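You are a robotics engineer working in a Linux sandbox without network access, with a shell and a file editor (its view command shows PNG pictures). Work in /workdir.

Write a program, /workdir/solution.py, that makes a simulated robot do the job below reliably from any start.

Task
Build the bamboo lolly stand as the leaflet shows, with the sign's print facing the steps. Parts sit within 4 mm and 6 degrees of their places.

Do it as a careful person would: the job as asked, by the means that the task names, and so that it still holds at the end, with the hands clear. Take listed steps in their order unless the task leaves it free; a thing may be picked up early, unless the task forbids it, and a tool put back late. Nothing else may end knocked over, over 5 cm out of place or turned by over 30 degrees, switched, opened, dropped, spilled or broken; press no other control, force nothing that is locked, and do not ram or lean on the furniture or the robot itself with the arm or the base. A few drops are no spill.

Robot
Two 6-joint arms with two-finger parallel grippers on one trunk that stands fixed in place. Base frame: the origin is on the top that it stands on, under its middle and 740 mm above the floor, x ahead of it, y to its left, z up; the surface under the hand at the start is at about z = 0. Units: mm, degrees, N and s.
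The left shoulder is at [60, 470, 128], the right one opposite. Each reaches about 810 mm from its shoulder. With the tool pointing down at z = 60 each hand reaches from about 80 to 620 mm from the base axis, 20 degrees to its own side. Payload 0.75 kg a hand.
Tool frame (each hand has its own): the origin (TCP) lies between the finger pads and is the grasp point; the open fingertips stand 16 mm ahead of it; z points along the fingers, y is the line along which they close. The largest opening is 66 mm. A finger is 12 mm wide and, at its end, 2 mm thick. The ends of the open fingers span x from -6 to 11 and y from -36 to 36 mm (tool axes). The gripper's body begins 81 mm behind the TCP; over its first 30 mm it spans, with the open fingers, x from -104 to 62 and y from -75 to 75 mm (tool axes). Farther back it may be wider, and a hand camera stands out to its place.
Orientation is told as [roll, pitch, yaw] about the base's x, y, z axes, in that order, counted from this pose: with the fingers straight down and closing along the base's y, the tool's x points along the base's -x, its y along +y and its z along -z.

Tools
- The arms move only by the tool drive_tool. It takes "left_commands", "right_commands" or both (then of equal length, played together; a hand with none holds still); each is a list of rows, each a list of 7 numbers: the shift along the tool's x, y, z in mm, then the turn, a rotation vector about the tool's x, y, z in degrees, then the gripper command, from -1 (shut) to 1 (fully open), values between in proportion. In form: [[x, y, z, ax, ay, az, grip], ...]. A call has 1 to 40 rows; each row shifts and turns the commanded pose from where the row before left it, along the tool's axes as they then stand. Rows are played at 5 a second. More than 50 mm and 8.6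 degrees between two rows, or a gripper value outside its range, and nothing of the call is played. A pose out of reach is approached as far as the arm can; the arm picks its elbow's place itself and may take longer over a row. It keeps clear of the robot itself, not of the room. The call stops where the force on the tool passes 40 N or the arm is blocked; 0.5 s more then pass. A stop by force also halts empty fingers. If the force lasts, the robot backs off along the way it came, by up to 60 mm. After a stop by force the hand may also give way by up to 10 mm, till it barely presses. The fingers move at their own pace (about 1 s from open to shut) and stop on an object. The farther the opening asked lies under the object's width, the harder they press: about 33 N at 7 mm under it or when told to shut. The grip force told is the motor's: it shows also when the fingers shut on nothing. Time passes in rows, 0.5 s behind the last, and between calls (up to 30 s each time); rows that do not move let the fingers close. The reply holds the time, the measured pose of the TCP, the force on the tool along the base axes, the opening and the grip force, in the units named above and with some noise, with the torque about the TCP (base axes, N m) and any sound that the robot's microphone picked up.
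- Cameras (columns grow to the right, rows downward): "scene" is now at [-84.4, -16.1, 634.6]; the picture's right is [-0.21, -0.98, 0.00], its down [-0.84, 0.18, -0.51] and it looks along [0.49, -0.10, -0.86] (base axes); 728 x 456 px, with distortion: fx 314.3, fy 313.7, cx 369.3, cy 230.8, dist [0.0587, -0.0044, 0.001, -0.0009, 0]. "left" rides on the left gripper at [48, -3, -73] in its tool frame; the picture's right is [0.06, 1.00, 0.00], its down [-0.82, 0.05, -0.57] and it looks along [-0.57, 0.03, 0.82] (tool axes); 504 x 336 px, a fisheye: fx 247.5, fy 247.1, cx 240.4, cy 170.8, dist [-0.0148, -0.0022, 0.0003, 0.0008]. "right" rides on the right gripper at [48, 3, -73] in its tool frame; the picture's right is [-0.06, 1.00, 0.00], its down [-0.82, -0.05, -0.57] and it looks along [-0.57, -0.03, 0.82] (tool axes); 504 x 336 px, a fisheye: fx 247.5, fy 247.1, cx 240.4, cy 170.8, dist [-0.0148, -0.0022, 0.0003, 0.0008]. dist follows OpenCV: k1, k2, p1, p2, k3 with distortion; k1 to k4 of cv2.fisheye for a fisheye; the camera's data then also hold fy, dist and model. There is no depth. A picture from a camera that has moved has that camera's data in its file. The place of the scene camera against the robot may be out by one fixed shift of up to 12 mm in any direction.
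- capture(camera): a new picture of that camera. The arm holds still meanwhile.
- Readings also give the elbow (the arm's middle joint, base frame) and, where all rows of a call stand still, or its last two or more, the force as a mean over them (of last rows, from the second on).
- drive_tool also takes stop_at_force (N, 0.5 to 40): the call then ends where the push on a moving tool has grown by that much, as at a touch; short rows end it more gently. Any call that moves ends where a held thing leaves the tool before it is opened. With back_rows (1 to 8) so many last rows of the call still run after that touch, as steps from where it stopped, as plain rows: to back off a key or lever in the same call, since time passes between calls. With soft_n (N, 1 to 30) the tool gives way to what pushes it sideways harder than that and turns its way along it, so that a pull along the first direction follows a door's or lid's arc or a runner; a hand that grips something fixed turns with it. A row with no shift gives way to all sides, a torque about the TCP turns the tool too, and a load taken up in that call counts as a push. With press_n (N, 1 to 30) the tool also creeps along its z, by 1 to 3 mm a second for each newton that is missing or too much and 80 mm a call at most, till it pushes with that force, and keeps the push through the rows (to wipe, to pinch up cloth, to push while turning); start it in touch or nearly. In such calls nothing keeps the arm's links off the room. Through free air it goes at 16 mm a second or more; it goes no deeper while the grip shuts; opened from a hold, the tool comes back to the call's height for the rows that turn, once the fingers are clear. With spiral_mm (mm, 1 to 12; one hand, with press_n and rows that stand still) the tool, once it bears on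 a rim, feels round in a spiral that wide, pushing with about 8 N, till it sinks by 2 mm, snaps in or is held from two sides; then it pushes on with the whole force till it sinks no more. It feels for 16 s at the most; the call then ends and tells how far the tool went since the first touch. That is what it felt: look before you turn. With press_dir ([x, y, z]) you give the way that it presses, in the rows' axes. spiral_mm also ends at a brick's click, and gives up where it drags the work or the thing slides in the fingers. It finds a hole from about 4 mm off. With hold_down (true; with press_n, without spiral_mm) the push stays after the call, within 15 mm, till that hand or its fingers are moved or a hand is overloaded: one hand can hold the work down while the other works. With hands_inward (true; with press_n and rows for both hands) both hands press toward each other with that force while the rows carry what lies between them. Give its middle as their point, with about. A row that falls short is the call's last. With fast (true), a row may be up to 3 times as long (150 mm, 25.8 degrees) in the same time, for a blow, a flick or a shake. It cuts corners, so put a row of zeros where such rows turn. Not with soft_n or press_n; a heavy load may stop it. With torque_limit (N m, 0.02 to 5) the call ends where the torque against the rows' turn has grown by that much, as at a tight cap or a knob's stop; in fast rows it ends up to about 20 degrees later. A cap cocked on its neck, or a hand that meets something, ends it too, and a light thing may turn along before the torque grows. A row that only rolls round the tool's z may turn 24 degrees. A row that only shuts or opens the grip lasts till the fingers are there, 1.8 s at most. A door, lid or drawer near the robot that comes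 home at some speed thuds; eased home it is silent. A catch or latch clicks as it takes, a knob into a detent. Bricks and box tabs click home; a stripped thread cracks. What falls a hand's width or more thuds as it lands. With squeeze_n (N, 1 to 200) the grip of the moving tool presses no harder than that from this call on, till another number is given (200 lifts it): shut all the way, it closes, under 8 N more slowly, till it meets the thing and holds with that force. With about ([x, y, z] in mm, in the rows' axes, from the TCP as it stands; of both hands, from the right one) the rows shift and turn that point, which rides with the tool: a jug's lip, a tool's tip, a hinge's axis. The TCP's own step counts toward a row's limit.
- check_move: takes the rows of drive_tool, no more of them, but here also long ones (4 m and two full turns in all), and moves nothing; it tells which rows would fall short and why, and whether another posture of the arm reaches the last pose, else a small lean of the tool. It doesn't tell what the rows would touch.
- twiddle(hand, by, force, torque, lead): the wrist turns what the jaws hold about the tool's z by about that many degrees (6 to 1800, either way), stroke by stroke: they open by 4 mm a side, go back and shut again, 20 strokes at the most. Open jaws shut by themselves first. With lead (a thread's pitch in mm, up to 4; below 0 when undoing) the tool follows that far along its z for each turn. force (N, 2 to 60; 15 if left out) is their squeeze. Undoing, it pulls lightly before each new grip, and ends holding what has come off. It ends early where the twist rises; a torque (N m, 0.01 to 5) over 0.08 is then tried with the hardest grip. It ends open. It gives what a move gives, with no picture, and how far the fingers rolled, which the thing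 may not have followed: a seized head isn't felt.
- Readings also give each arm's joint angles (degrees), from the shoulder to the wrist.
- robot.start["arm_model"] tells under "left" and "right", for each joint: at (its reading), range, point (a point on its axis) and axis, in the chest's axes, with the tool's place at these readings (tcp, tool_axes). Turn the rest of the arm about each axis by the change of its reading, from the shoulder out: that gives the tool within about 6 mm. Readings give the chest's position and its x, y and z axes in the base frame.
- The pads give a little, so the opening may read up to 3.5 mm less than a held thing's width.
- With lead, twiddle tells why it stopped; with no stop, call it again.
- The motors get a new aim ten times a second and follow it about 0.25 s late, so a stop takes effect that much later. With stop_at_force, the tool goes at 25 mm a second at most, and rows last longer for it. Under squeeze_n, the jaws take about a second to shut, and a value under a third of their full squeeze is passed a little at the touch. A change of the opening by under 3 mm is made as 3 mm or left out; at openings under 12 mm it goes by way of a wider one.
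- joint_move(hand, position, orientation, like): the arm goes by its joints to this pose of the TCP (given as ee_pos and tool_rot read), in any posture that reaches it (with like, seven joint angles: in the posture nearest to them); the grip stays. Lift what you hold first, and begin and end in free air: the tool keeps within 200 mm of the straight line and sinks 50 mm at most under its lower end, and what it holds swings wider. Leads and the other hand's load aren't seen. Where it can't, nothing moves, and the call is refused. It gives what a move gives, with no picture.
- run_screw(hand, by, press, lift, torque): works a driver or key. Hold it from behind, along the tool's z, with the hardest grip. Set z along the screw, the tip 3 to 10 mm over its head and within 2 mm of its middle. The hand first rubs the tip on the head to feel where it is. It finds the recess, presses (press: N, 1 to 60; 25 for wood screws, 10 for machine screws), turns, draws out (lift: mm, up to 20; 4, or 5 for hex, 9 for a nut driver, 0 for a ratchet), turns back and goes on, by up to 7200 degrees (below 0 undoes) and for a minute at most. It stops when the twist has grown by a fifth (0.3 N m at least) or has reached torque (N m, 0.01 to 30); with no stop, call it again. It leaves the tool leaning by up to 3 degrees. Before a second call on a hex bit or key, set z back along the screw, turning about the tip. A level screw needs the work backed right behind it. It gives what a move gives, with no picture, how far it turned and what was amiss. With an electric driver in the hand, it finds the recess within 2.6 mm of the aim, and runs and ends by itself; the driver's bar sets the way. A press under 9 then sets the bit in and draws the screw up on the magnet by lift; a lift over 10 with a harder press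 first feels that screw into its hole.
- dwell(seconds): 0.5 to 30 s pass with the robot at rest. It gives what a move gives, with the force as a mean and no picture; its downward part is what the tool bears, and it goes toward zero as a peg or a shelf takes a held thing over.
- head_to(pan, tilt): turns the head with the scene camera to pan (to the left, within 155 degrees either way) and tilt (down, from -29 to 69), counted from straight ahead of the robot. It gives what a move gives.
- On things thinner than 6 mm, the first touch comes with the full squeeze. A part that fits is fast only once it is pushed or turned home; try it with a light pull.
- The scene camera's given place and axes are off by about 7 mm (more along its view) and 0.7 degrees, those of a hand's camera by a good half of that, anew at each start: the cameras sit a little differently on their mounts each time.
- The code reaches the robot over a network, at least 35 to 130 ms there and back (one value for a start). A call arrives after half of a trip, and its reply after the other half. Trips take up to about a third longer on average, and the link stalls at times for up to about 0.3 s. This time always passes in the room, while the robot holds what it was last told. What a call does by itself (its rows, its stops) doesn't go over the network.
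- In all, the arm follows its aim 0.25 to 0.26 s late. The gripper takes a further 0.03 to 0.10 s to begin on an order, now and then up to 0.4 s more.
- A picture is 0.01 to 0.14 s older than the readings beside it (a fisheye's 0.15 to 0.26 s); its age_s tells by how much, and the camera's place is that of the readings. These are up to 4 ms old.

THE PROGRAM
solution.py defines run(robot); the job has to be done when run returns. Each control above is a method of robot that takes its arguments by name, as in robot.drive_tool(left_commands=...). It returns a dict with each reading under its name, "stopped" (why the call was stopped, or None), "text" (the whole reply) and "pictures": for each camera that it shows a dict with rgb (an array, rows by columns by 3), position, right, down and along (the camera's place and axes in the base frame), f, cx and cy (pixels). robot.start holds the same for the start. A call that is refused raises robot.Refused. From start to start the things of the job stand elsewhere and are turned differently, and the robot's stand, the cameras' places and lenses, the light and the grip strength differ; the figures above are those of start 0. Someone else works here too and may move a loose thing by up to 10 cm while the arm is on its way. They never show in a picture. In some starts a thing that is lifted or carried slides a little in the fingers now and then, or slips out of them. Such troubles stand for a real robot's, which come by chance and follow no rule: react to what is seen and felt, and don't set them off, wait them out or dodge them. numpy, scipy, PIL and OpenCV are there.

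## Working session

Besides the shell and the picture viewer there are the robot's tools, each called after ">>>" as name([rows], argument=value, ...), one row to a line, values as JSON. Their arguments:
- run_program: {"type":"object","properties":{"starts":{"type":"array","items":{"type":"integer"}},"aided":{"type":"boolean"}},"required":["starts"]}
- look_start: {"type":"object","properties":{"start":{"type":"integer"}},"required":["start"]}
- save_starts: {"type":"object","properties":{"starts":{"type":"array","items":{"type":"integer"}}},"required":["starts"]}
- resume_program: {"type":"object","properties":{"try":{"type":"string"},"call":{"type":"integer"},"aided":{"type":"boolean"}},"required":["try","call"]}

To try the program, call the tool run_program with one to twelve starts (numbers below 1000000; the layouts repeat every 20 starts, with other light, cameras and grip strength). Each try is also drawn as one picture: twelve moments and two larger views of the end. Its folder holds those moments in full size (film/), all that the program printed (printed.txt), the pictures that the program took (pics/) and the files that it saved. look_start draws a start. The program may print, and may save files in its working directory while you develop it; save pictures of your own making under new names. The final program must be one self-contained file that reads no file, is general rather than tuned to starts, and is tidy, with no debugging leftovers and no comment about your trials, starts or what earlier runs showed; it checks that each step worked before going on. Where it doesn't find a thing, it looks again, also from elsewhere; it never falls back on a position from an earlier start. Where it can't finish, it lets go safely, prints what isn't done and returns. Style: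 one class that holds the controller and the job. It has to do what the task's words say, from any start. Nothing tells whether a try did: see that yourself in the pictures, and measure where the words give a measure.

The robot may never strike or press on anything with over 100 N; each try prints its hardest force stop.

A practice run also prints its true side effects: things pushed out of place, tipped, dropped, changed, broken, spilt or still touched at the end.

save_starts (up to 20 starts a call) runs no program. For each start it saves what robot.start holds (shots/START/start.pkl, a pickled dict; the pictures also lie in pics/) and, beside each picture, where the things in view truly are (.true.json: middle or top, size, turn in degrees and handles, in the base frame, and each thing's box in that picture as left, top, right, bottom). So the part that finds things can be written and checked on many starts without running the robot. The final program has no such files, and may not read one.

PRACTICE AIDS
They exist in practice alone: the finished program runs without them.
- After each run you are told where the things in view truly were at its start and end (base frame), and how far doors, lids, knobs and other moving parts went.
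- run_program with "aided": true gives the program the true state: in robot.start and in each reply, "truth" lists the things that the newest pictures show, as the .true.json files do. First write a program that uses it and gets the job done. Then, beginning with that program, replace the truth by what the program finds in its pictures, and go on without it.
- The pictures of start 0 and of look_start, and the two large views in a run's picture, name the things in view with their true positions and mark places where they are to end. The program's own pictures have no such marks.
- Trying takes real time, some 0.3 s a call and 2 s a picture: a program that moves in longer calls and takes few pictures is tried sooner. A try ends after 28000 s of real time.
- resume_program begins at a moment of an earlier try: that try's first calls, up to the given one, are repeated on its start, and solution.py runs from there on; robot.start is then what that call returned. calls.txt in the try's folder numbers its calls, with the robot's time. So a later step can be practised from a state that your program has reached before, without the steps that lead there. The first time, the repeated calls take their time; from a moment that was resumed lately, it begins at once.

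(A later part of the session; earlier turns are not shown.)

```bash
cd /workdir && cat src/a_head.py src/b_state.py
```

```text
"""Builds the bamboo lolly stand: sides, rails, poles and sign go onto the base in the leaflet's order.

Models of the things are fitted to the edges in the pictures of all three cameras. One Kalman filter
holds the places of the things and the errors of the arms and the cameras. Each part is picked up,
passed to the other hand if need be, and put in while the free hand watches.

Lengths are in mm, angles in radians, poses are 4 x 4 matrices.
"""
from types import SimpleNamespace as Record

import cv2
import numpy as np
from scipy.linalg import block_diag
from scipy.ndimage import gaussian_filter1d
from scipy.spatial.transform import Rotation

DEG = np.pi / 180
X, Y, Z = range(3)

# Materials. The first five have a colour: log(r / g), log(b / g) and log brightness, against the table's.
TABLE, WOOD, BLUE, CANE, DARK, HOLE, ROBOT, PAPER, ROOM = range(9)
COLOUR = np.array([[0, 0, 0], [.45, -.22, -.55], [-.33, .1, -.6], [.17, -.7, -.1], [.03, -.05, -1.6]])
COLOUR_SPREAD = np.array([[.05, .06, .35], [.16, .12, .45], [.12, .1, .5], [.09, .3, .5], [.07, .09, .4]])

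# The stand.
BASE_TOP = 24
SIDE_X, SIDE_Y, SIDE_FLOOR = 85, -18.4, 8
STEP_LENGTH, STEP_HEIGHTS, TENON = 37.63, (40, 65, 90), 13.5
POLE_X, POLE_Y, POLE_FLOOR, POLE_LENGTH = 100, 64, 8, 150
PEG = 13


def shift(x=0., y=0., z=0.):
    pose = np.eye(4)
    pose[:3, 3] = x, y, z
    return pose


def turn(axis, angle):
    pose = np.eye(4)
    i, j = (axis + 1) % 3, (axis + 2) % 3
    pose[i, i] = pose[j, j] = np.cos(angle)
    pose[j, i] = np.sin(angle)
    pose[i, j] = -pose[j, i]
    return pose


def inverse(pose):
    back = np.eye(4)
    back[:3, :3] = pose[:3, :3].T
    back[:3, 3] = -pose[:3, 3] @ pose[:3, :3]
    return back


def motion(vector):
    """The pose of a shift followed by a rotation vector."""
    pose = shift(*vector[:3])
    pose[:3, :3] = cv2.Rodrigues(np.array(vector[3:], float))[0]
    return pose


def vector_of(pose):
    return np.r_[pose[:3, 3], Rotation.from_matrix(pose[:3, :3]).as_rotvec()]


def carry(pose, points):
    return points @ pose[:3, :3].T + pose[:3, 3]


def adjoint(pose):
    """Turns a small motion in the pose's own axes into one about the world's origin."""
    x, y, z = pose[:3, 3]
    result = np.zeros((6, 6))
    result[:3, :3] = result[3:, 3:] = pose[:3, :3]
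    result[:3, 3:] = np.array([[0, -z, y], [z, 0, -x], [-y, x, 0]]) @ pose[:3, :3]
    return result


def unit(vectors):
    return vectors / (np.linalg.norm(vectors, axis=-1, keepdims=True) + 1e-12)


def spread(across, up, tilt, yaw):
    """Standard deviations of a pose, from mm and degrees."""
    return np.array([across, across, up, tilt * DEG, tilt * DEG, yaw * DEG])


PLAY = spread(.7, .7, .2, .2)  # what no calibration explains of a hand's pose
CRANK = np.arctan2(59.55, 300)  # the elbow's offset from the upper arm
RIM = np.cos(57 * DEG)  # the lenses show nothing farther from their axes
FITS = .45  # the share of its edges that a picture has to show of a thing
SAG, SAG_RATE = np.array([[0, -.3, 0, -.04, -.04, 0], [0, -.213, -.17, -.5, -.22, 0]]) * DEG  # the rates are per N m
FRICTION, FRICTION_RATE = np.array([[.08, .5, .05, .06, .1, .1], [0, .117, .15, 0, 0, 0]]) * DEG
OPEN = 66
STAND_OFF = 55  # how far a hand stays back from a grasp before and after it


def rectangle(x0, x1, y0, y1, radius=0):
    corners = np.array([[x1 - radius, y1 - radius], [x0 + radius, y1 - radius],
                        [x0 + radius, y0 + radius], [x1 - radius, y0 + radius]], float)
    if not radius:
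        return corners
    angles = (90 * np.arange(4)[:, None] + np.linspace(0, 90, 4)) * DEG
    return (corners[:, None] + radius * np.dstack([np.cos(angles), np.sin(angles)])).reshape(-1, 2)


def oblong(x, y, length, width, radius=0):
    return rectangle(x - length / 2, x + length / 2, y - width / 2, y + width / 2, radius)


def circle(x, y, radius, count=20):
    angles = np.arange(count) * 2 * np.pi / count
    return np.c_[x + radius * np.cos(angles), y + radius * np.sin(angles)]


def prism(material, foot, z0, z1, head=None, pose=np.eye(4)):
    """A convex solid between two outlines. Each edge has its two ends and the normals of its two faces."""
    head = foot if head is None else head
    count = len(foot)
    low = carry(pose, np.c_[foot, np.full(count, z0)])
    high = carry(pose, np.c_[head, np.full(count, z1)])
    up = np.tile(pose[:3, 2], (count, 1))
    sides = unit(np.cross(np.roll(low, -1, 0) - low, high - low))
    normals = np.vstack([sides, up[:1], -up[:1]])
    planes = np.c_[normals, (normals * np.vstack([low, high[:1], low[:1]])).sum(1)]
    edges = [np.stack([high, np.roll(high, -1, 0), sides, up], 1)]
    if material != HOLE:
        edges += [np.stack([low, np.roll(low, -1, 0), sides, -up], 1),
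                  np.stack([low, high, sides, np.roll(sides, 1, 0)], 1)]
    corners = np.vstack([low, high])
    middle = (corners.min(0) + corners.max(0)) / 2
    solid = Record(material=material, planes=planes, edges=np.concatenate(edges), corners=corners,
                   middle=middle, radius=np.linalg.norm(corners - middle, axis=1).max())
    (x0, y0), (x1, y1) = foot.min(0), foot.max(0)
    solid.hull = solid if count == 4 else prism(material, rectangle(x0, x1, y0, y1), z0, z1, pose=pose)
    return solid


def opening(outline, z, pose=np.eye(4)):
    """A hole, as the dark patch that it makes in a face."""
    return prism(HOLE, outline, z - 1, z + .02, pose=pose)


def shape(*solids):
    """Solids that move as one, with the planes and points that serve to keep clear of them."""
    hulls = [solid.hull for solid in solids if solid.material != HOLE]
    points = np.vstack([np.linspace(a, b, int(np.linalg.norm(b - a) / 9) + 2)
                        for hull in hulls for a, b in hull.edges[:, :2]])
    points = np.unique(points.round(1), axis=0)
    middle = (points.min(0) + points.max(0)) / 2
    return Record(solids=solids, corners=np.vstack([hull.corners for hull in hulls]), edges=np.concatenate([solid.edges for solid in solids]),
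                  planes=np.stack([hull.planes for hull in hulls]), points=points,
                  middle=middle, radius=np.linalg.norm(points - middle, axis=1).max())


def side_solids():
    for step, height in enumerate(STEP_HEIGHTS):
        y = (step - 1) * STEP_LENGTH
        tenon = oblong(0, y, 11.7, 11.7)
        yield prism(CANE, oblong(0, y, 11.7, STEP_LENGTH), 0, height - .2)
        yield prism(CANE, tenon, height - .3, height + 9.4)
        yield prism(CANE, tenon, height + 9.4, height + TENON - .2, oblong(0, y, 7, 7))


def rail_solids():
    yield prism(CANE, oblong(0, 0, 230, 32, 5), 0, 8.6)
    for face in np.eye(4), shift(z=8.6) @ turn(X, np.pi):
        yield from (opening(oblong(x, 0, 13.2, 13.2), 8.6, face) for x in (-SIDE_X, SIDE_X))
        yield from (opening(oblong(x, 0, 11.3, 3.1), 8.6, face) for x in (-52, 0, 52))


def box(material, x0, x1, y0, y1, z0, z1):
    return prism(material, rectangle(x0, x1, y0, y1), z0, z1)


LEAFLET_FACE = turn(X, 62 * DEG)
SHAPES = {
    'base': shape(prism(WOOD, oblong(0, 0, 260, 170, 8), 0, BASE_TOP),
                  *[opening(oblong(s * SIDE_X, SIDE_Y, 12.9, 114.15), BASE_TOP) for s in (-1, 1)],
                  *[opening(circle(s * POLE_X, POLE_Y, 9.55), BASE_TOP) for s in (-1, 1)]),
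    'pole board': shape(prism(BLUE, oblong(0, 0, 250, 220, 8), 0, 16)),
    'rail board': shape(box(BLUE, -130, 130, -115, 115, 0, 6.5), box(BLUE, -118.5, 118.5, 82.7, 108.2, 6, 24),
                        *[box(BLUE, x - 5, x + 5, -110, 59.3, 6, 18) for x in (-60, 60)]),
    'leaflet': shape(prism(PAPER, rectangle(-210, 210, 0, 300), -60, 0, pose=LEAFLET_FACE)),
    'side': shape(*side_solids()),
    'rail': shape(*rail_solids()),
    'pole': shape(prism(CANE, circle(0, 0, 8.9), 0, POLE_LENGTH - .3), opening(circle(0, 0, 5.2, 12), POLE_LENGTH - .3)),
    'sign': shape(box(CANE, -115, 115, -5.8, 5.8, 0, 59),
                  *[prism(CANE, circle(x, 0, 4, 12), -PEG, 0) for x in (-POLE_X, POLE_X)]),
    'fingertip': shape(prism(DARK, rectangle(-10.1, 15.2, 1.9, 12.9), -14, 16, rectangle(-1.2, 8.65, -.1, 1.9))),
    'finger': shape(prism(ROBOT, rectangle(-28, 31, 5, 30), -48, -14, rectangle(-12, 16, 1.9, 14.5)),
                    box(ROBOT, -27, 30, 5, 31, -79, -48)),
    'gripper': shape(box(ROBOT, -32, 32, -76, 76, -103, -79), box(ROBOT, 32, 62, -12, 12, -95, -72),
                     box(ROBOT, -117, -35, -32, 32, -137, -96), box(ROBOT, -42, 32, -36, 36, -140, -100),
                     box(ROBOT, -50, 50, -50, 50, -225, -137)),
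    'forearm': shape(box(ROBOT, -30, 325, -36, 36, -36, 36)),
    'upper arm': shape(box(ROBOT, -40, 90, -48, 48, 0, 330)),
    'arm foot': shape(prism(ROBOT, circle(0, 0, 105, 8), -128, -95), box(ROBOT, -62, 62, -62, 62, -95, 30)),
    'post': shape(prism(ROBOT, rectangle(-45, 45, -45, 45), 0, 420, rectangle(-150, -60, -45, 45))),
}

# Where the parts wait on their boards.
KIT = [('side', 'pole board', shift(x, -35.1, 5)) for x in (50, -50)] + \
      [('rail', 'rail board', shift(0, y, 18)) for y in (-88, -26, 36)] + \
      [('pole', 'pole board', shift(x, 72, 5)) for x in (50, -50)] + \
      [('sign', 'rail board', shift(0, 95.5, 24))]

# The leaflet's pictures and the white between them: middle, width and height.
LEAFLET_PICTURES = ((-148, 193, 44, 20), (-50, 180, 46, 16), (50, 190, 46, 36), (148, 180, 46, 22),
                    (-150, 40, 40, 20), (-20, 55, 56, 42), (126, 68, 120, 76))
LEAFLET_BLANKS = (-100, 143, 180, 8), (100, 135, 180, 20), (-95, 80, 14, 80), (47, 80, 8, 80), (0, 275, 380, 16)


def grasps(width, points, leans, pose=np.eye(4), cost=0.):
    """Grasps from above that close along the y of a pose, leaning about it, with the hand either way round."""
    return [Record(pose=shift(*point) @ pose @ turn(Y, lean * DEG) @ turn(X, np.pi) @ turn(Z, roll), width=width,
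                   cost=cost + extra + (lean / 70) ** 2)
            for *point, extra in points for lean in leans for roll in (0, np.pi)]


# For each kind of part: how deep it goes in, how far off it may be before that, the turns that leave it alike, and its grasps.
LEANS = range(-60, 61, 15)
HALF_TURN = turn(Z, np.pi)
PARTS = {
    'side': Record(depth=BASE_TOP - SIDE_FLOOR, leeway=1.2, alike=[np.eye(4)],
                   grasps=grasps(11.7, [(0, 8, 52, 0), (0, 37, 70, .3), (0, -6, 52, .3), (0, 40, 52, .5)],
                                 LEANS, turn(Z, np.pi / 2))),
    'rail': Record(depth=TENON, leeway=1.5, alike=[np.eye(4), HALF_TURN],
                   grasps=grasps(32, [(x, 0, 7, (x / 40) ** 2) for x in (0, -25, 25, -50, 50)], LEANS)),
    'pole': Record(depth=BASE_TOP - POLE_FLOOR, leeway=1.2, alike=[turn(Z, angle * DEG) for angle in range(0, 360, 20)],
                   grasps=grasps(17.8, [(0, 0, 135, .2), (0, 0, 110, 0), (0, 0, 80, .1)], range(15, 91, 15))),
    'sign': Record(depth=PEG, leeway=1, alike=[np.eye(4)],
                   grasps=grasps(11.6, [(x, 0, 40, (x / 45) ** 2) for x in (0, -30, 30, -60, 60)], LEANS)),
}


def project(lens, points):
    """Pixels of points in a camera's axes."""
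    x, y, z = np.moveaxis(points, -1, 0)
    k = lens['dist']
    if lens['model'] == 'fisheye':
        radius = np.hypot(x, y) + 1e-9
        angle = np.arctan2(radius, z)
        a2 = np.minimum(angle ** 2, 2.5)
        scale = angle * (1 + a2 * (k[0] + a2 * (k[1] + a2 * (k[2] + a2 * k[3])))) / radius
        u, v = x * scale, y * scale
    else:
        x, y = x / np.maximum(z, 1), y / np.maximum(z, 1)
        r2 = np.minimum(x * x + y * y, 4)
        scale = 1 + r2 * (k[0] + r2 * (k[1] + r2 * k[4]))
        u = x * scale + 2 * k[2] * x * y + k[3] * (r2 + 2 * x * x)
        v = y * scale + k[2] * (r2 + 2 * y * y) + 2 * k[3] * x * y
    return np.stack([lens['f'] * u + lens['cx'], lens['fy'] * v + lens['cy']], -1)


def sight_lines(lens, pixels):
    """Unit directions of pixels in a camera's axes."""
    flat = (pixels - [lens['cx'], lens['cy']]) / [lens['f'], lens['fy']]
    k = lens['dist']
    if lens['model'] != 'fisheye':
        flat = cv2.undistortPoints(flat[:, None], np.eye(3), np.array(k, float))[:, 0]
        return unit(np.c_[flat, np.ones(len(flat))])
    angle = seen = np.linalg.norm(flat, axis=1)
    for _ in range(4):
        a2 = np.minimum(angle ** 2, 2.5)
        angle = seen / (1 + a2 * (k[0] + a2 * (k[1] + a2 * (k[2] + a2 * k[3]))))
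    return np.c_[unit(flat) * np.sin(angle)[:, None], np.cos(angle)]


def sample(image, pixels):
    """Values of an image of up to four channels at a two-dimensional array of pixels."""
    return cv2.remap(image, pixels.astype(np.float32), None, cv2.INTER_LINEAR)


def cast(bodies, camera, lines):
    """What sight lines meet first: distance, material, normal and the number of the body."""
    slope = lines @ camera[2, :3]
    distance = np.where(slope < -.01, -camera[2, 3] / np.minimum(slope, -.01), 1e5)
    ground = carry(camera, lines * distance[:, None])
    material = np.where((abs(ground[:, X] - 300) < 350) & (abs(ground[:, Y]) < 620), TABLE, ROOM)
    normal = np.tile([0, 0, 1.], (len(lines), 1))
    number = np.full(len(lines), -1)

    def passing(ball, origin, directions):
        offset = ball.middle - origin
        room = offset @ offset - ball.radius ** 2
        return np.flatnonzero(directions @ offset > (np.sqrt(room) if room > 0 else -np.inf))

    for index, (kind, pose) in enumerate(bodies):
        local = inverse(pose) @ camera
        origin, directions = local[:3, 3], lines @ local[:3, :3].T
        near = passing(SHAPES[kind], origin, directions)
        for solid in SHAPES[kind].solids if len(near) else ():
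            rays = near[passing(solid, origin, directions[near])]
            rate = directions[rays] @ solid.planes[:, :3].T + 1e-12
            meets = (solid.planes[:, 3] - solid.planes[:, :3] @ origin) / rate
            entries = np.where(rate < 0, meets, -1e9)
            entry = entries.max(1)
            hit = (entry < np.where(rate > 0, meets, 1e9).min(1)) & (entry > 0) & (entry < distance[rays])
            rays = rays[hit]
            distance[rays], material[rays], number[rays] = entry[hit], solid.material, index
            normal[rays] = solid.planes[entries[hit].argmax(1), :3] @ pose[:3, :3].T
    return distance, material, normal, number


def clearance(movers, obstacles, enough):
    """The least gap between two lists of (kind, pose), as far as it is less than enough."""
    def gap(target, points):
        return (target.planes[..., :3] @ points.T - target.planes[..., 3:]).max(1).min()

    least = enough
    middles = np.array([carry(pose, SHAPES[kind].middle) for kind, pose in obstacles]).reshape(-1, 3)
    radii = np.array([SHAPES[kind].radius for kind, _ in obstacles])
    for kind, pose in movers:
        one = SHAPES[kind]
        for index in np.flatnonzero(np.linalg.norm(middles - carry(pose, one.middle), axis=1) < radii + one.radius + least):
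            other_kind, other_pose = obstacles[index]
            other, relative = SHAPES[other_kind], inverse(other_pose) @ pose
            own_foot = (kind, other_kind) == ('upper arm', 'arm foot')
            if not own_foot and gap(other, carry(relative, one.middle[None])) < one.radius + least:
                least = min(least, gap(other, carry(relative, one.points)), gap(one, carry(inverse(relative), other.points)))
    return least


def lowest(bodies):
    return min(carry(pose, SHAPES[kind].corners)[:, Z].min() for kind, pose in bodies)


def between(start, end, share):
    """A pose on the straight way from one pose to another."""
    return start @ motion(vector_of(inverse(start) @ end) * share)


def aimed(eye, target, roll):
    """The pose of a camera that looks at a point."""
    along = unit(target - eye)
    right = unit(np.cross(along, [0, 0, 1]))
    pose = shift(*eye)
    pose[:3, :3] = np.c_[right, np.cross(along, right), along]
    return pose @ turn(Z, roll)


def only(record, keep):
    """The chosen rows of a record of arrays."""
    return Record(**{name: rows[keep] for name, rows in vars(record).items()})


class StandBuilder:
    """The controller and the job."""

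    def __init__(self, robot):
        self.robot = robot
        self.random = np.random.default_rng(0)
        self.error = np.zeros(0)
        self.covariance = np.zeros((0, 0))
        self.head = self.add_frame(None, np.eye(4), spread(9, 10, .8, .8))
        self.arms = [self.add_arm(name) for name in ('left', 'right')]
        self.gaze = None
        self.things = []
        self.carriers = {kind: self.add_thing(kind) for kind in ('base', 'pole board', 'rail board', 'leaflet')}
        self.base = self.carriers['base']
        self.parts = [self.add_thing(kind, self.carriers[board], pose, spread(.5, .3, .3, .3)) for kind, board, pose in KIT]
        self.note(robot.start)

    # ---- What is known: a tree of frames, each with six errors in one Kalman filter ----

    def add_frame(self, parent, local, deviations, **more):
        count = len(self.error)
        self.error = np.r_[self.error, np.zeros(6)]
        self.covariance = block_diag(self.covariance, np.diag(np.square(deviations)))
        return Record(rows=slice(count, count + 6), parent=parent, local=local, **more)

    def add_arm(self, name):
        start = self.robot.start
        model = start['arm_model'][name]
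        _, shoulder, _, elbow, _, wrist, _ = np.array(model['point'])
        arm = Record(name=name, shoulder=shoulder + start['chest position'], upper=np.linalg.norm(elbow - shoulder),
                     fore=np.linalg.norm(wrist - elbow), hand=np.linalg.norm(model['tcp'] - wrist),
                     limits=np.delete(model['range'], 2, 0) * DEG, joints=None, aim=None, opening=OPEN,
                     bias=np.zeros(6), part=None, lens=start['pictures'][name])
        arm.mount = self.add_frame(None, shift(*arm.shoulder), spread(3, 2, .1, .1))
        arm.links = self.add_frame(arm.mount, None, np.array([1.5, 1.2, 1.2, 2.5, 2.5, 2.5]) * DEG, arm=arm)
        arm.tool = self.add_frame(arm.links, np.eye(4), PLAY)
        eye = inverse(self.read_pose(start, name)) @ self.camera_pose(arm.lens)
        arm.eye = self.add_frame(arm.tool, eye, spread(3, 8, .4, .4))
        return arm

    def add_thing(self, kind, parent=None, local=np.eye(4), deviations=np.zeros(6)):
        thing = self.add_frame(parent, local, deviations, kind=kind, lost=parent is None, fit=None)
        self.things.append(thing)
        return thing

    def locate(self, frame):
        """The pose of a frame, and how it moves with the filter's errors."""
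        if frame is None:
            return np.eye(4), np.zeros((6, len(self.error)))
        pose, jacobian = self.locate(frame.parent)
        if frame.local is None:
            tool, axes, pivots, _ = self.forward(frame.arm, frame.arm.joints + self.error[frame.rows])
            jacobian[:, frame.rows] = adjoint(pose) @ np.c_[np.cross(pivots, axes), axes].T
            return pose @ tool, jacobian
        pose = pose @ self.local(frame)
        jacobian[:, frame.rows] = adjoint(pose)
        return pose, jacobian

    def local(self, frame):
        return frame.local @ motion(self.error[frame.rows])

    def pose(self, frame):
        return self.locate(frame)[0]

    def loosen(self, frame, deviations, keep=1.):
        """Adds doubt to a frame, and keeps only a share of what was learnt about it."""
        rows = frame.rows
        self.error[rows] *= keep
        self.covariance[rows] *= keep
        self.covariance[:, rows] *= keep
        self.covariance[rows, rows] += np.diag(np.square(deviations))

    def put(self, thing, parent, local, deviations):
        """Starts a thing afresh at a pose in a parent's axes."""
        thing.parent, thing.local, thing.lost = parent, local, False
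        self.loosen(thing, deviations, keep=0)

    def attach(self, thing, parent):
        """Lets a thing move with another parent from now on."""
        pose, jacobian = self.locate(thing)
        parent_pose, parent_jacobian = self.locate(parent)
        change = np.eye(len(self.error))
        change[thing.rows] = adjoint(inverse(pose)) @ (jacobian - parent_jacobian)
        self.covariance = change @ self.covariance @ change.T
        self.error[thing.rows] = 0
        thing.parent, thing.local = parent, inverse(parent_pose) @ pose

    # ---- Kinematics ----

    @staticmethod
    def read_pose(reply, name):
        pose = shift(*reply[name + '_ee_pos'])
        pose[:3, :3] = Rotation.from_euler('xyz', reply[name + '_tool_rot'], degrees=True).as_matrix()
        return pose @ turn(Y, np.pi)

    @staticmethod
    def camera_pose(picture):
        pose = shift(*picture['position'])
        pose[:3, :3] = Rotation.from_matrix(np.c_[picture['right'], picture['down'], picture['along']]).as_matrix()
        return pose

    @staticmethod
    def forward(arm, joints):
        """Seen from the shoulder: the tool, the joints' axes and pivots, and the two long links."""
        waist = turn(Z, joints[0])
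        upper = waist @ turn(Y, joints[1])
        elbow = upper @ shift(arm.upper * np.sin(CRANK), 0, arm.upper * np.cos(CRANK))
        fore = elbow @ turn(Y, joints[2] - np.pi / 2) @ turn(X, joints[3])
        wrist = fore @ shift(arm.fore) @ turn(Y, joints[4])
        tool = wrist @ shift(arm.hand) @ turn(X, joints[5]) @ turn(Y, np.pi / 2)
        links = (waist, Z), (upper, Y), (elbow, Y), (fore, X), (wrist, Y), (wrist, X)
        return (tool, np.array([link[:3, axis] for link, axis in links]),
                np.array([link[:3, 3] for link, _ in links]), (upper, fore))

    @staticmethod
    def backward(arm, tool):
        """The joints for a tool pose seen from the shoulder; out of reach, those of the stretched arm."""
        wrist = tool[:3, 3] - arm.hand * tool[:3, Z]
        reach = np.linalg.norm(wrist)
        rise, waist = np.arcsin(wrist[Z] / reach), np.arctan2(wrist[Y], wrist[X])
        at_shoulder, at_wrist = (np.arccos(np.clip((a * a + reach * reach - b * b) / (2 * a * reach), -1, 1))
                                 for a, b in ((arm.upper, arm.fore), (arm.fore, arm.upper)))
        shoulder, dip = np.pi / 2 - rise - at_shoulder - CRANK, at_wrist - rise
        hand = turn(Y, -dip) @ turn(Z, -waist) @ tool @ turn(Y, -np.pi / 2)
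        return np.array([waist, shoulder, dip - shoulder + np.pi / 2, np.arctan2(hand[1, 0], -hand[2, 0]),
                         np.arccos(np.clip(hand[0, 0], -1, 1)), np.arctan2(hand[0, 1], hand[0, 2])])

    def joints_for(self, arm, tool):
        """The joint readings at which the tool truly has this pose."""
        wanted = inverse(self.local(arm.mount)) @ tool @ inverse(self.local(arm.tool))
        return self.backward(arm, wanted) - self.error[arm.links.rows]

    def arm_bodies(self, arm, joints=None, width=None):
        """The arm as a list of (kind, pose), from the fingertips to the upper arm."""
        joints = arm.joints if joints is None else joints
        tool, _, _, links = self.forward(arm, joints + self.error[arm.links.rows])
        mount = self.local(arm.mount)
        hand = self.hand_bodies(mount @ tool @ self.local(arm.tool), arm.width if width is None else width)
        return hand + [('forearm', mount @ links[1]), ('upper arm', mount @ links[0])]

    @staticmethod
    def hand_bodies(tool, width):
        jaws = [tool @ np.diag([1, side, 1, 1.]) @ shift(y=width / 2) for side in (1, -1)]
        return [(kind, jaw) for kind in ('fingertip', 'finger') for jaw in jaws] + [('gripper', tool)]

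    def thing_bodies(self, without=()):
        fixed = [('post', np.eye(4))] + [('arm foot', shift(*arm.shoulder)) for arm in self.arms]
        return [(thing.kind, self.pose(thing)) for thing in self.present(without)] + fixed

    def present(self, without=()):
        return [thing for thing in self.things if thing not in without and not self.missing(thing)]

    def missing(self, frame):
        return frame is not None and (getattr(frame, 'lost', False) or self.missing(frame.parent))

    def family(self, thing):
        """A thing and all that it carries."""
        return [thing] + [other for other in self.things if other.parent is thing and not other.lost]

    def note(self, reply):
        """Takes in the readings of a reply. The small play of a hand is learnt anew as the hand moves."""
        for arm in self.arms:
            joints = self.backward(arm, shift(*-arm.shoulder) @ self.read_pose(reply, arm.name))
            if arm.joints is not None:
                keep = np.exp(-abs(joints - arm.joints).sum() / (50 * DEG) - .02)
                self.loosen(arm.tool, PLAY * np.sqrt(1 - keep ** 2), keep)
            arm.joints, arm.width = joints, reply[arm.name + '_gripper_width']
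            arm.angles = reply[arm.name + '_joint angles']
        return reply
```

```bash
cd /workdir && cat src/c_vision.py src/d_search.py
```

```text
    # ---- Vision ----

    def all_bodies(self):
        return self.thing_bodies() + [body for arm in self.arms for body in self.arm_bodies(arm)]

    def develop(self, picture, arm=None):
        """A picture with its white balance undone, and the chance of each material at each pixel."""
        if arm is None:
            self.head.local = self.camera_pose(picture)
        view = Record(lens=picture, arm=arm, frame=arm.eye if arm else self.head,
                      image=cv2.GaussianBlur(picture['rgb'].astype(np.float32), (0, 0), .7))
        red, green, blue = np.moveaxis(view.image + 4, -1, 0)
        tones = np.log(np.dstack([red / green, blue / green, (red + green + blue) / 3]))
        pixels = np.mgrid[5:red.shape[1]:8, 5:red.shape[0]:8].reshape(2, -1).T
        material = cast(self.all_bodies(), self.pose(view.frame), sight_lines(picture, pixels))[1]
        seen = tones[pixels[:, 1], pixels[:, 0]]
        usable = (material <= BLUE) & (seen[:, 2] > np.log(45))
        if usable.sum() < 30:
            usable, material = seen[:, 2] >= np.median(seen[:, 2]), np.full_like(material, TABLE)
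        offsets = seen[usable] - COLOUR[material[usable]]
        white = np.median(offsets, 0)
        for width in .15, .08, .05, .05:
            weights = np.exp(-.5 * (((offsets - white) / [width, width, 6 * width]) ** 2).sum(1)) + 1e-9
            weights *= np.where(material[usable] == TABLE, 3, 1)
            white = weights @ offsets / weights.sum()
        view.tones = tones - white.astype(np.float32)
        odds = np.dstack([np.exp(-.5 * (((view.tones - colour) / deviation) ** 2).sum(-1)) / deviation.prod()
                          for colour, deviation in zip(COLOUR.astype(np.float32), COLOUR_SPREAD.astype(np.float32))])
        view.chances = np.ascontiguousarray(odds[..., WOOD:] / (odds.sum(-1, keepdims=True) + .3))
        return view

    def outline(self, view, things):
        """Points on those edges of the things that should show clearly, with their normals in the picture.

        A normal points out of the thing or, at the rim of a hole and at a crease, to the brighter side.
        """
        bodies, camera, lens = self.all_bodies(), self.pose(view.frame), view.lens
        located = [(thing.kind, self.pose(thing), np.eye(4)) for thing in things if hasattr(thing, 'kind')]
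        owners = list(range(len(located)))
        for number, thing in enumerate(things):
            if not hasattr(thing, 'kind'):
                located += [(kind, self.pose(thing), jaw) for kind, jaw in self.hand_bodies(np.eye(4), view.arm.width)[:2]]
                owners += [number, number]
        found = []
        for owner, (kind, pose, offset) in zip(owners, located):
            local, edges = inverse(camera) @ pose @ offset, SHAPES[kind].edges
            facing = (edges[:, 2:] * (inverse(local)[:3, 3] - edges[:, :1])).sum(-1) > 0
            sharp = (edges[:, 2] * edges[:, 3]).sum(1) < .5
            edges = edges[(facing[:, 0] != facing[:, 1]) | (facing.all(1) & sharp)]
            track = project(lens, carry(local, np.linspace(edges[:, 0], edges[:, 1], 3)))
            counts = np.clip(np.linalg.norm(np.diff(track, axis=0), axis=2).sum(0) / 4 + .7, 0, 80).astype(int)
            shares = (np.arange(counts.sum()) - np.repeat(counts.cumsum() - counts, counts) + .5) / np.repeat(counts, counts)
            starts, ends = np.repeat(edges[:, 0], counts, 0), np.repeat(edges[:, 1], counts, 0)
            points = starts + (ends - starts) * shares[:, None]
            found.append((np.full(len(points), owner), carry(offset, points), carry(local, points),
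                          carry(local, points + .05 * unit(ends - starts))))
        owner, point, seen, ahead = map(np.concatenate, zip(*found))
        pixel = project(lens, seen)
        marks = Record(owner=owner, point=point, seen=seen, pixel=pixel,
                       normal=unit(project(lens, ahead) - pixel)[:, ::-1] * [-1, 1])
        size = np.array(lens['rgb'].shape[1::-1])
        marks = only(marks, (pixel > 4).all(1) & (pixel < size - 5).all(1) & (unit(seen)[:, Z] > RIM))
        if not len(marks.owner):
            return marks
        beside = [sight_lines(lens, marks.pixel + step * marks.normal) for step in (-2.4, -.4, .4, 2.4)]
        distance, material, normal, _ = cast(bodies, camera, np.vstack([unit(marks.seen)] + beside))
        distance, material, rise = (rows.reshape(5, -1) for rows in (distance, material, normal[:, Z]))
        depth = np.linalg.norm(marks.seen, axis=1)
        crease, rim = material[2] == material[3], (material[2:4] == HOLE).any(0)
        even = (material[[1, 4]] == material[2:4]) & ((abs(rise[[1, 4]] - rise[2:4]) < .5) | (material[2:4] == DARK))
        even = even.all(0) & (material[1:] != ROBOT).all(0)
        shaded = (abs(rise[2] - rise[3]) > .6) & np.isin(material[2], (WOOD, BLUE, CANE))
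        own = np.array([SHAPES[getattr(thing, 'kind', 'fingertip')].solids[0].material for thing in things])[marks.owner]
        flip = np.where(crease, rise[2] > rise[3], np.where(rim, material[3] == HOLE, material[3] == own))
        marks.normal[flip] *= -1
        marks.material, marks.darker = own, crease | rim
        shows = (material[2:4] == own).any(0) & (distance[0] > depth - .6)
        return only(marks, shows & even & (shaded | ~crease))

    @staticmethod
    def profiles(view, marks, reach):
        """Along each mark's normal, in half pixels: how well an edge of the right sort lies there, and the slope."""
        steps = np.arange(-2 * reach - 5, 2 * reach + 6) / 2
        pixels = marks.pixel[:, None] + steps[:, None] * marks.normal[:, None]
        colours = sample(view.image, pixels)
        chance = sample(view.chances, pixels)[np.arange(len(pixels)), :, marks.material - WOOD]
        slope = np.linalg.norm(colours[:, 6:-4] - colours[:, 4:-6], axis=2)
        inside, outside = colours[:, :-10].sum(2), colours[:, 10:].sum(2)
        darkening = np.clip((outside - inside) / (outside + inside + 24) / .1, 0, 1) * chance[:, 10:] ** .5
        parting = np.maximum(chance[:, :-10] - chance[:, 10:], 0) ** .5
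        return np.where(marks.darker[:, None], darkening, parting) * slope / (slope + 3), slope

    def linearise(self, view, things, marks):
        """Where the marks now fall, and how they move along their normals with each thing and with the errors."""
        camera, camera_jacobian = self.locate(view.frame)
        located = [self.locate(thing) for thing in things]
        poses = np.array([pose for pose, _ in located])[marks.owner]
        world = np.einsum('nij,nj->ni', poses[:, :3, :3], marks.point) + poses[:, :3, 3]
        seen = carry(inverse(camera), world)
        pixel = project(view.lens, seen)
        gradient = ((project(view.lens, seen + .01 * np.eye(3)[:, None]) - pixel) * marks.normal).sum(2).T / .01
        gradient = gradient @ camera[:3, :3].T
        screws = np.c_[gradient, np.cross(world, gradient)]
        rates = np.zeros((len(world), len(self.error)))
        for number, (_, jacobian) in enumerate(located):
            rates[marks.owner == number] = screws[marks.owner == number] @ (jacobian - camera_jacobian)
        return pixel, screws, rates

    def align(self, view, things):
        """Searches along the most doubtful ways in which the picture may differ from what is expected."""
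        values, axes = np.linalg.eigh(self.covariance)
        root = axes * np.sqrt(np.maximum(values, 0))
        for share in 1, .5, .2:
            marks = self.outline(view, things)
            if len(marks.owner) < 15:
                return
            weights = np.bincount(marks.owner)[marks.owner] ** -.5
            rates = self.linearise(view, things, marks)[2] @ root * share
            doubt = np.linalg.norm(rates, axis=1)
            if np.percentile(doubt, 97) < 1.3:
                return
            modes = np.linalg.eigh(rates.T @ (rates * weights[:, None] ** 2))[1][:, -8:]
            reach = int(min(3 * doubt.max() + 4, 60))
            fits = self.profiles(view, marks, reach)[0]
            moves, rows = 2 * rates @ modes, np.arange(len(fits))
            mean, scatter = np.zeros(8), np.eye(8)
            for blur in np.geomspace(max(reach / 5, 2), 1.2, 7):
                soft = gaussian_filter1d(fits, 2 * blur, axis=1, mode='constant') * (1 + blur / 2)
                tries = np.vstack([mean, self.random.multivariate_normal(mean, scatter, 500)])
                columns = np.clip(tries @ moves.T + 2 * reach + .5, 0, 4 * reach).astype(int)
                scores = soft[rows, columns] @ weights / weights.sum() - .003 * (tries ** 2).sum(1)
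                best = tries[np.argsort(-scores)[:30]]
                mean, scatter = best[:10].mean(0), 1.2 * np.cov(best.T) + .002 * np.eye(8)
            self.error = self.error + root @ modes @ mean * share

    @staticmethod
    def trust(marks):
        """The weight of each mark. Marks of one thing share their errors, so many count no more than thirty."""
        marks.noise = np.hypot(.3, .15 * np.linalg.norm(marks.screws[:, :3], axis=1))
        return np.minimum(1, 30 / np.bincount(marks.owner)[marks.owner]) / marks.noise ** 2

    def refine(self, view, things, prior):
        """Draws the marks onto the nearest fitting edges. Gives the marks and the information gained."""
        for reach in 5, 3, 2:
            marks = self.outline(view, things)
            if len(marks.owner) < 8:
                return None, 0 * self.covariance
            fits, slope = self.profiles(view, marks, reach)
            steps = np.arange(1 - 2 * reach, 2 * reach) / 2
            before, middle, after = slope[:, :-2], slope[:, 1:-1], slope[:, 2:]
            fits = fits[:, 1:-1] * ((middle >= before) & (middle > after))
            best = np.arange(len(fits)), (fits * middle ** .3 * np.exp(-.8 * (steps / reach) ** 2)).argmax(1)
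            fine = (after - before)[best] / np.maximum(2 * middle - before - after, 1e-3)[best] / 4
            marks.fit = np.where(fits[best] > .25, fits[best], 0)
            marks.edge = marks.pixel + (steps[best[1]] + np.clip(fine, -.3, .3))[:, None] * marks.normal
            for round_ in range(3):
                pixel, marks.screws, rates = self.linearise(view, things, marks)
                marks.miss = ((pixel - marks.edge) * marks.normal).sum(1)
                weights = self.trust(marks) * marks.fit
                weights /= (1 + (marks.miss / np.maximum(1.5 * marks.noise, reach / (2 + round_))) ** 2) ** 2
                information = rates.T @ (rates * weights[:, None])
                pull = information @ (self.error - prior) - rates.T @ (weights * marks.miss)
                self.error = prior + self.covariance @ np.linalg.solve(
                    np.eye(len(prior)) + information @ self.covariance, pull)
        return marks, information

    @staticmethod
    def judge(count, marks):
        """For each thing the share of its marks that met an edge, in its worst direction; None if too little shows."""
        shares = []
        for number in range(count):
            own = only(marks, marks.owner == number) if marks else None
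            if own is None or len(own.owner) < 14:
                shares.append(None)
                continue
            met = (own.fit > 0) & (abs(own.miss) < 2.5 * own.noise)
            angles = np.arange(6) * np.pi / 6
            weights = (own.normal @ [np.cos(angles), np.sin(angles)]) ** 4
            worst = ((met @ weights + 5 * met.mean()) / (weights.sum(0) + 5)).min()
            shares.append((met.mean() + worst) / 2)
        return shares

    def absorb(self, view, things):
        """Corrects the filter by a picture, leaving out things that don't fit it. Gives how well each one fits."""
        things = list(things) + ([view.arm.tool] if view.arm and view.arm.part is None else [])
        prior, verdicts = self.error.copy(), dict.fromkeys(map(id, things))
        while things:
            self.align(view, things)
            marks, information = self.refine(view, things, prior)
            shares = self.judge(len(things), marks)
            verdicts.update(zip(map(id, things), shares))
            view.marks = marks
            fitting = [thing for thing, share in zip(things, shares) if share is None or share > FITS]
            if len(fitting) == len(things):
                self.covariance = self.informed(information)
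                break
            things, self.error = fitting, prior.copy()
        return verdicts

    def informed(self, information):
        covariance = np.linalg.solve(np.eye(len(self.error)) + self.covariance @ information, self.covariance)
        return (covariance + covariance.T) / 2

    def capture(self, eyes):
        """Pictures of the cameras on these arms, with the robot at rest; None stands for the head."""
        self.note(self.robot.dwell(seconds=.5))
        names = [arm.name if arm else 'scene' for arm in eyes]
        pictures = [self.robot.capture(camera=name)['pictures'][name] for name in names]
        return [self.develop(picture, arm) for picture, arm in zip(pictures, eyes)]

    def study(self, views, things):
        """Takes in pictures, and notes for each thing how well it fitted the best of them."""
        verdicts = [self.absorb(view, things) for view in views]
        for thing in things:
            thing.fit = max((each[id(thing)] for each in verdicts if each[id(thing)] is not None), default=None)

    def look(self, eyes, needed=()):
        """Looks with these cameras. Needed things that have shifted a little are followed, others count as lost."""
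        views = self.capture(eyes)
        self.study(views, self.present([self.carriers['leaflet']]))
        for thing in needed:
            if thing.fit is not None and thing.fit < FITS + .1:
                self.follow(thing, views)
        return views

    def follow(self, thing, views):
        before = self.error.copy(), self.covariance.copy(), thing.fit
        self.loosen(thing, spread(8, 0, 0, 4) if thing.parent is None else spread(5, 5, 7, 7))
        self.study(views, self.family(thing))
        if thing.fit is None or thing.fit < before[2] + .1:
            self.error, self.covariance, thing.fit = before
        if thing.fit < FITS:
            thing.lost = True
            raise LookupError(f'the {thing.kind} is not where it was')

    # ---- Search ----

    def probes(self, thing):
        """Points within a thing and its load, and for each how much each material there speaks for the thing."""
        if thing.kind == 'leaflet':
            patches = [(patch, 1) for patch in LEAFLET_PICTURES] + [(patch, -1) for patch in LEAFLET_BLANKS]
            points = np.vstack([np.vstack([oblong(*patch), patch[:2]]) for patch, _ in patches])
            signs = np.repeat([sign for _, sign in patches], 5)
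            return carry(LEAFLET_FACE, np.c_[points, 0 * signs]), np.outer(signs, [1.7, 0, 1.7, 0])
        points, votes = [], []
        for member in self.family(thing):
            solids = [solid for solid in SHAPES[member.kind].solids if solid.material != HOLE]
            count = 60 if member is thing else 12
            sizes = np.array([solid.radius for solid in solids]) ** 2
            for solid in self.random.choice(solids, count, p=sizes / sizes.sum()):
                point = self.random.dirichlet(np.full(len(solid.corners), 1.2 / len(solid.corners))) @ solid.corners
                point += 1.5 * np.sign(solid.middle - point)
                points.append(point if member is thing else carry(self.local(member), point))
            vote = {WOOD: [1, 0, .3, .3], BLUE: [0, 1, .6, 0], CANE: [.3, 0, 1, 0]}[solids[0].material]
            votes += [vote] * count
        return np.array(points), np.array(votes)

    def unexplained(self, view):
        """The chances of the materials, evened out where known things or the robot are in the way."""
        height, width = view.chances.shape[:2]
        pixels = np.mgrid[1:height:3, 1:width:3][::-1].transpose(1, 2, 0)
        material = cast(self.all_bodies(), self.pose(view.frame), sight_lines(view.lens, pixels.reshape(-1, 2)))[1]
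        material = cv2.resize(material.reshape(pixels.shape[:2]).astype(np.uint8), (width, height), interpolation=0)
        chances = view.chances.copy()
        for known in WOOD, BLUE, CANE:
            covered = cv2.dilate(np.isin(material, (known, PAPER)).astype(np.uint8), np.ones((5, 5))) > 0
            chances[covered, known - WOOD] *= .25
        chances[np.isin(material, (ROBOT, DARK))] = .2
        return chances

    def guesses(self, thing, views):
        """The few poses at which a thing covers its colours best."""
        points, votes = self.probes(thing)
        maps = [self.unexplained(view) for view in views]
        cameras = [self.pose(view.frame) for view in views]

        def score(turns, places, blurred):
            world = points @ turns.transpose(0, 2, 1) + places[:, None]
            total, count = 0, 0
            for view, camera, chances in zip(views, cameras, blurred):
                seen = carry(inverse(camera), world)
                pixels = project(view.lens, seen)
                inside = (unit(seen)[..., Z] > RIM) & ((pixels > 0) & (pixels < chances.shape[1::-1])).all(-1)
                total, count = total + (sample(chances, pixels) * votes).sum(-1) * inside, count + inside
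            return ((total + .02) / (count + .1)).mean(1)

        colour = np.argmax(votes[0])
        rows, columns = np.nonzero(maps[0][..., colour] > .5)
        if not len(rows):
            return []
        count = 5000
        picks = self.random.integers(len(rows), size=count)
        lines = sight_lines(views[0].lens, np.c_[columns, rows][picks]) @ cameras[0][:3, :3].T
        turns = Rotation.from_rotvec(np.outer(self.random.uniform(0, 2 * np.pi, count), [0, 0, 1])).as_matrix()
        anchors = np.einsum('nij,nj->ni', turns, self.random.choice(points[votes[:, colour] > 0], count))
        places = cameras[0][:3, 3] + lines * ((anchors[:, Z] - cameras[0][2, 3]) / np.minimum(lines[:, Z], -.01))[:, None] - anchors
        for size, keep in zip(np.geomspace(20, 2, 24), np.geomspace(400, 60, 24).astype(int)):
            blurred = [cv2.GaussianBlur(chances, (0, 0), size / 4) for chances in maps]
            scores = score(turns, places, blurred)
            best = np.argsort(-scores)[:keep]
            turns, places, scores = turns[best], places[best], scores[best]
            for _ in range(3):
                steps = self.random.normal(size=(len(best), 6)) * spread(size / 2, 0, 0, size / 3)
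                tried = Rotation.from_rotvec(steps[:, 3:]).as_matrix() @ turns, places + steps[:, :3]
                gained = score(*tried, blurred)
                better = gained > scores
                turns[better], places[better], scores[better] = tried[0][better], tried[1][better], gained[better]
        poses = []
        for index in np.argsort(-scores):
            pose = shift(*places[index])
            pose[:3, :3] = turns[index]
            apart = all(abs(carry(pose, points) - carry(other, points)).max() > 15 for other in poses)
            if apart and scores[index] > max(.45, .8 * scores.max()):
                poses.append(pose)
        return poses[:4]

    def search(self, thing, views):
        """Finds a lost thing, with what it carries, by its colours and then by its edges."""
        poses, doubt = self.guesses(thing, views), spread(7, 0, 0, 3)
        if thing.kind == 'leaflet':
            for pose in poses[:1]:
                self.put(thing, None, pose, doubt)
            return
        if thing.kind == 'base':
            poses = [pose @ half for pose in poses[:2] for half in (np.eye(4), HALF_TURN)]
        before, results = (self.error, self.covariance), []
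        for pose in poses:
            self.error, self.covariance = before[0].copy(), before[1].copy()
            self.put(thing, None, pose, doubt)
            family = self.family(thing)
            self.study(views, family)
            if (thing.fit or 0) > FITS:
                results.append((sum(member.fit or 0 for member in family), pose, self.error, self.covariance))
        thing.lost = not results
        _, thing.local, self.error, self.covariance = max(results, key=lambda each: each[0], default=(0, thing.local, *before))
```

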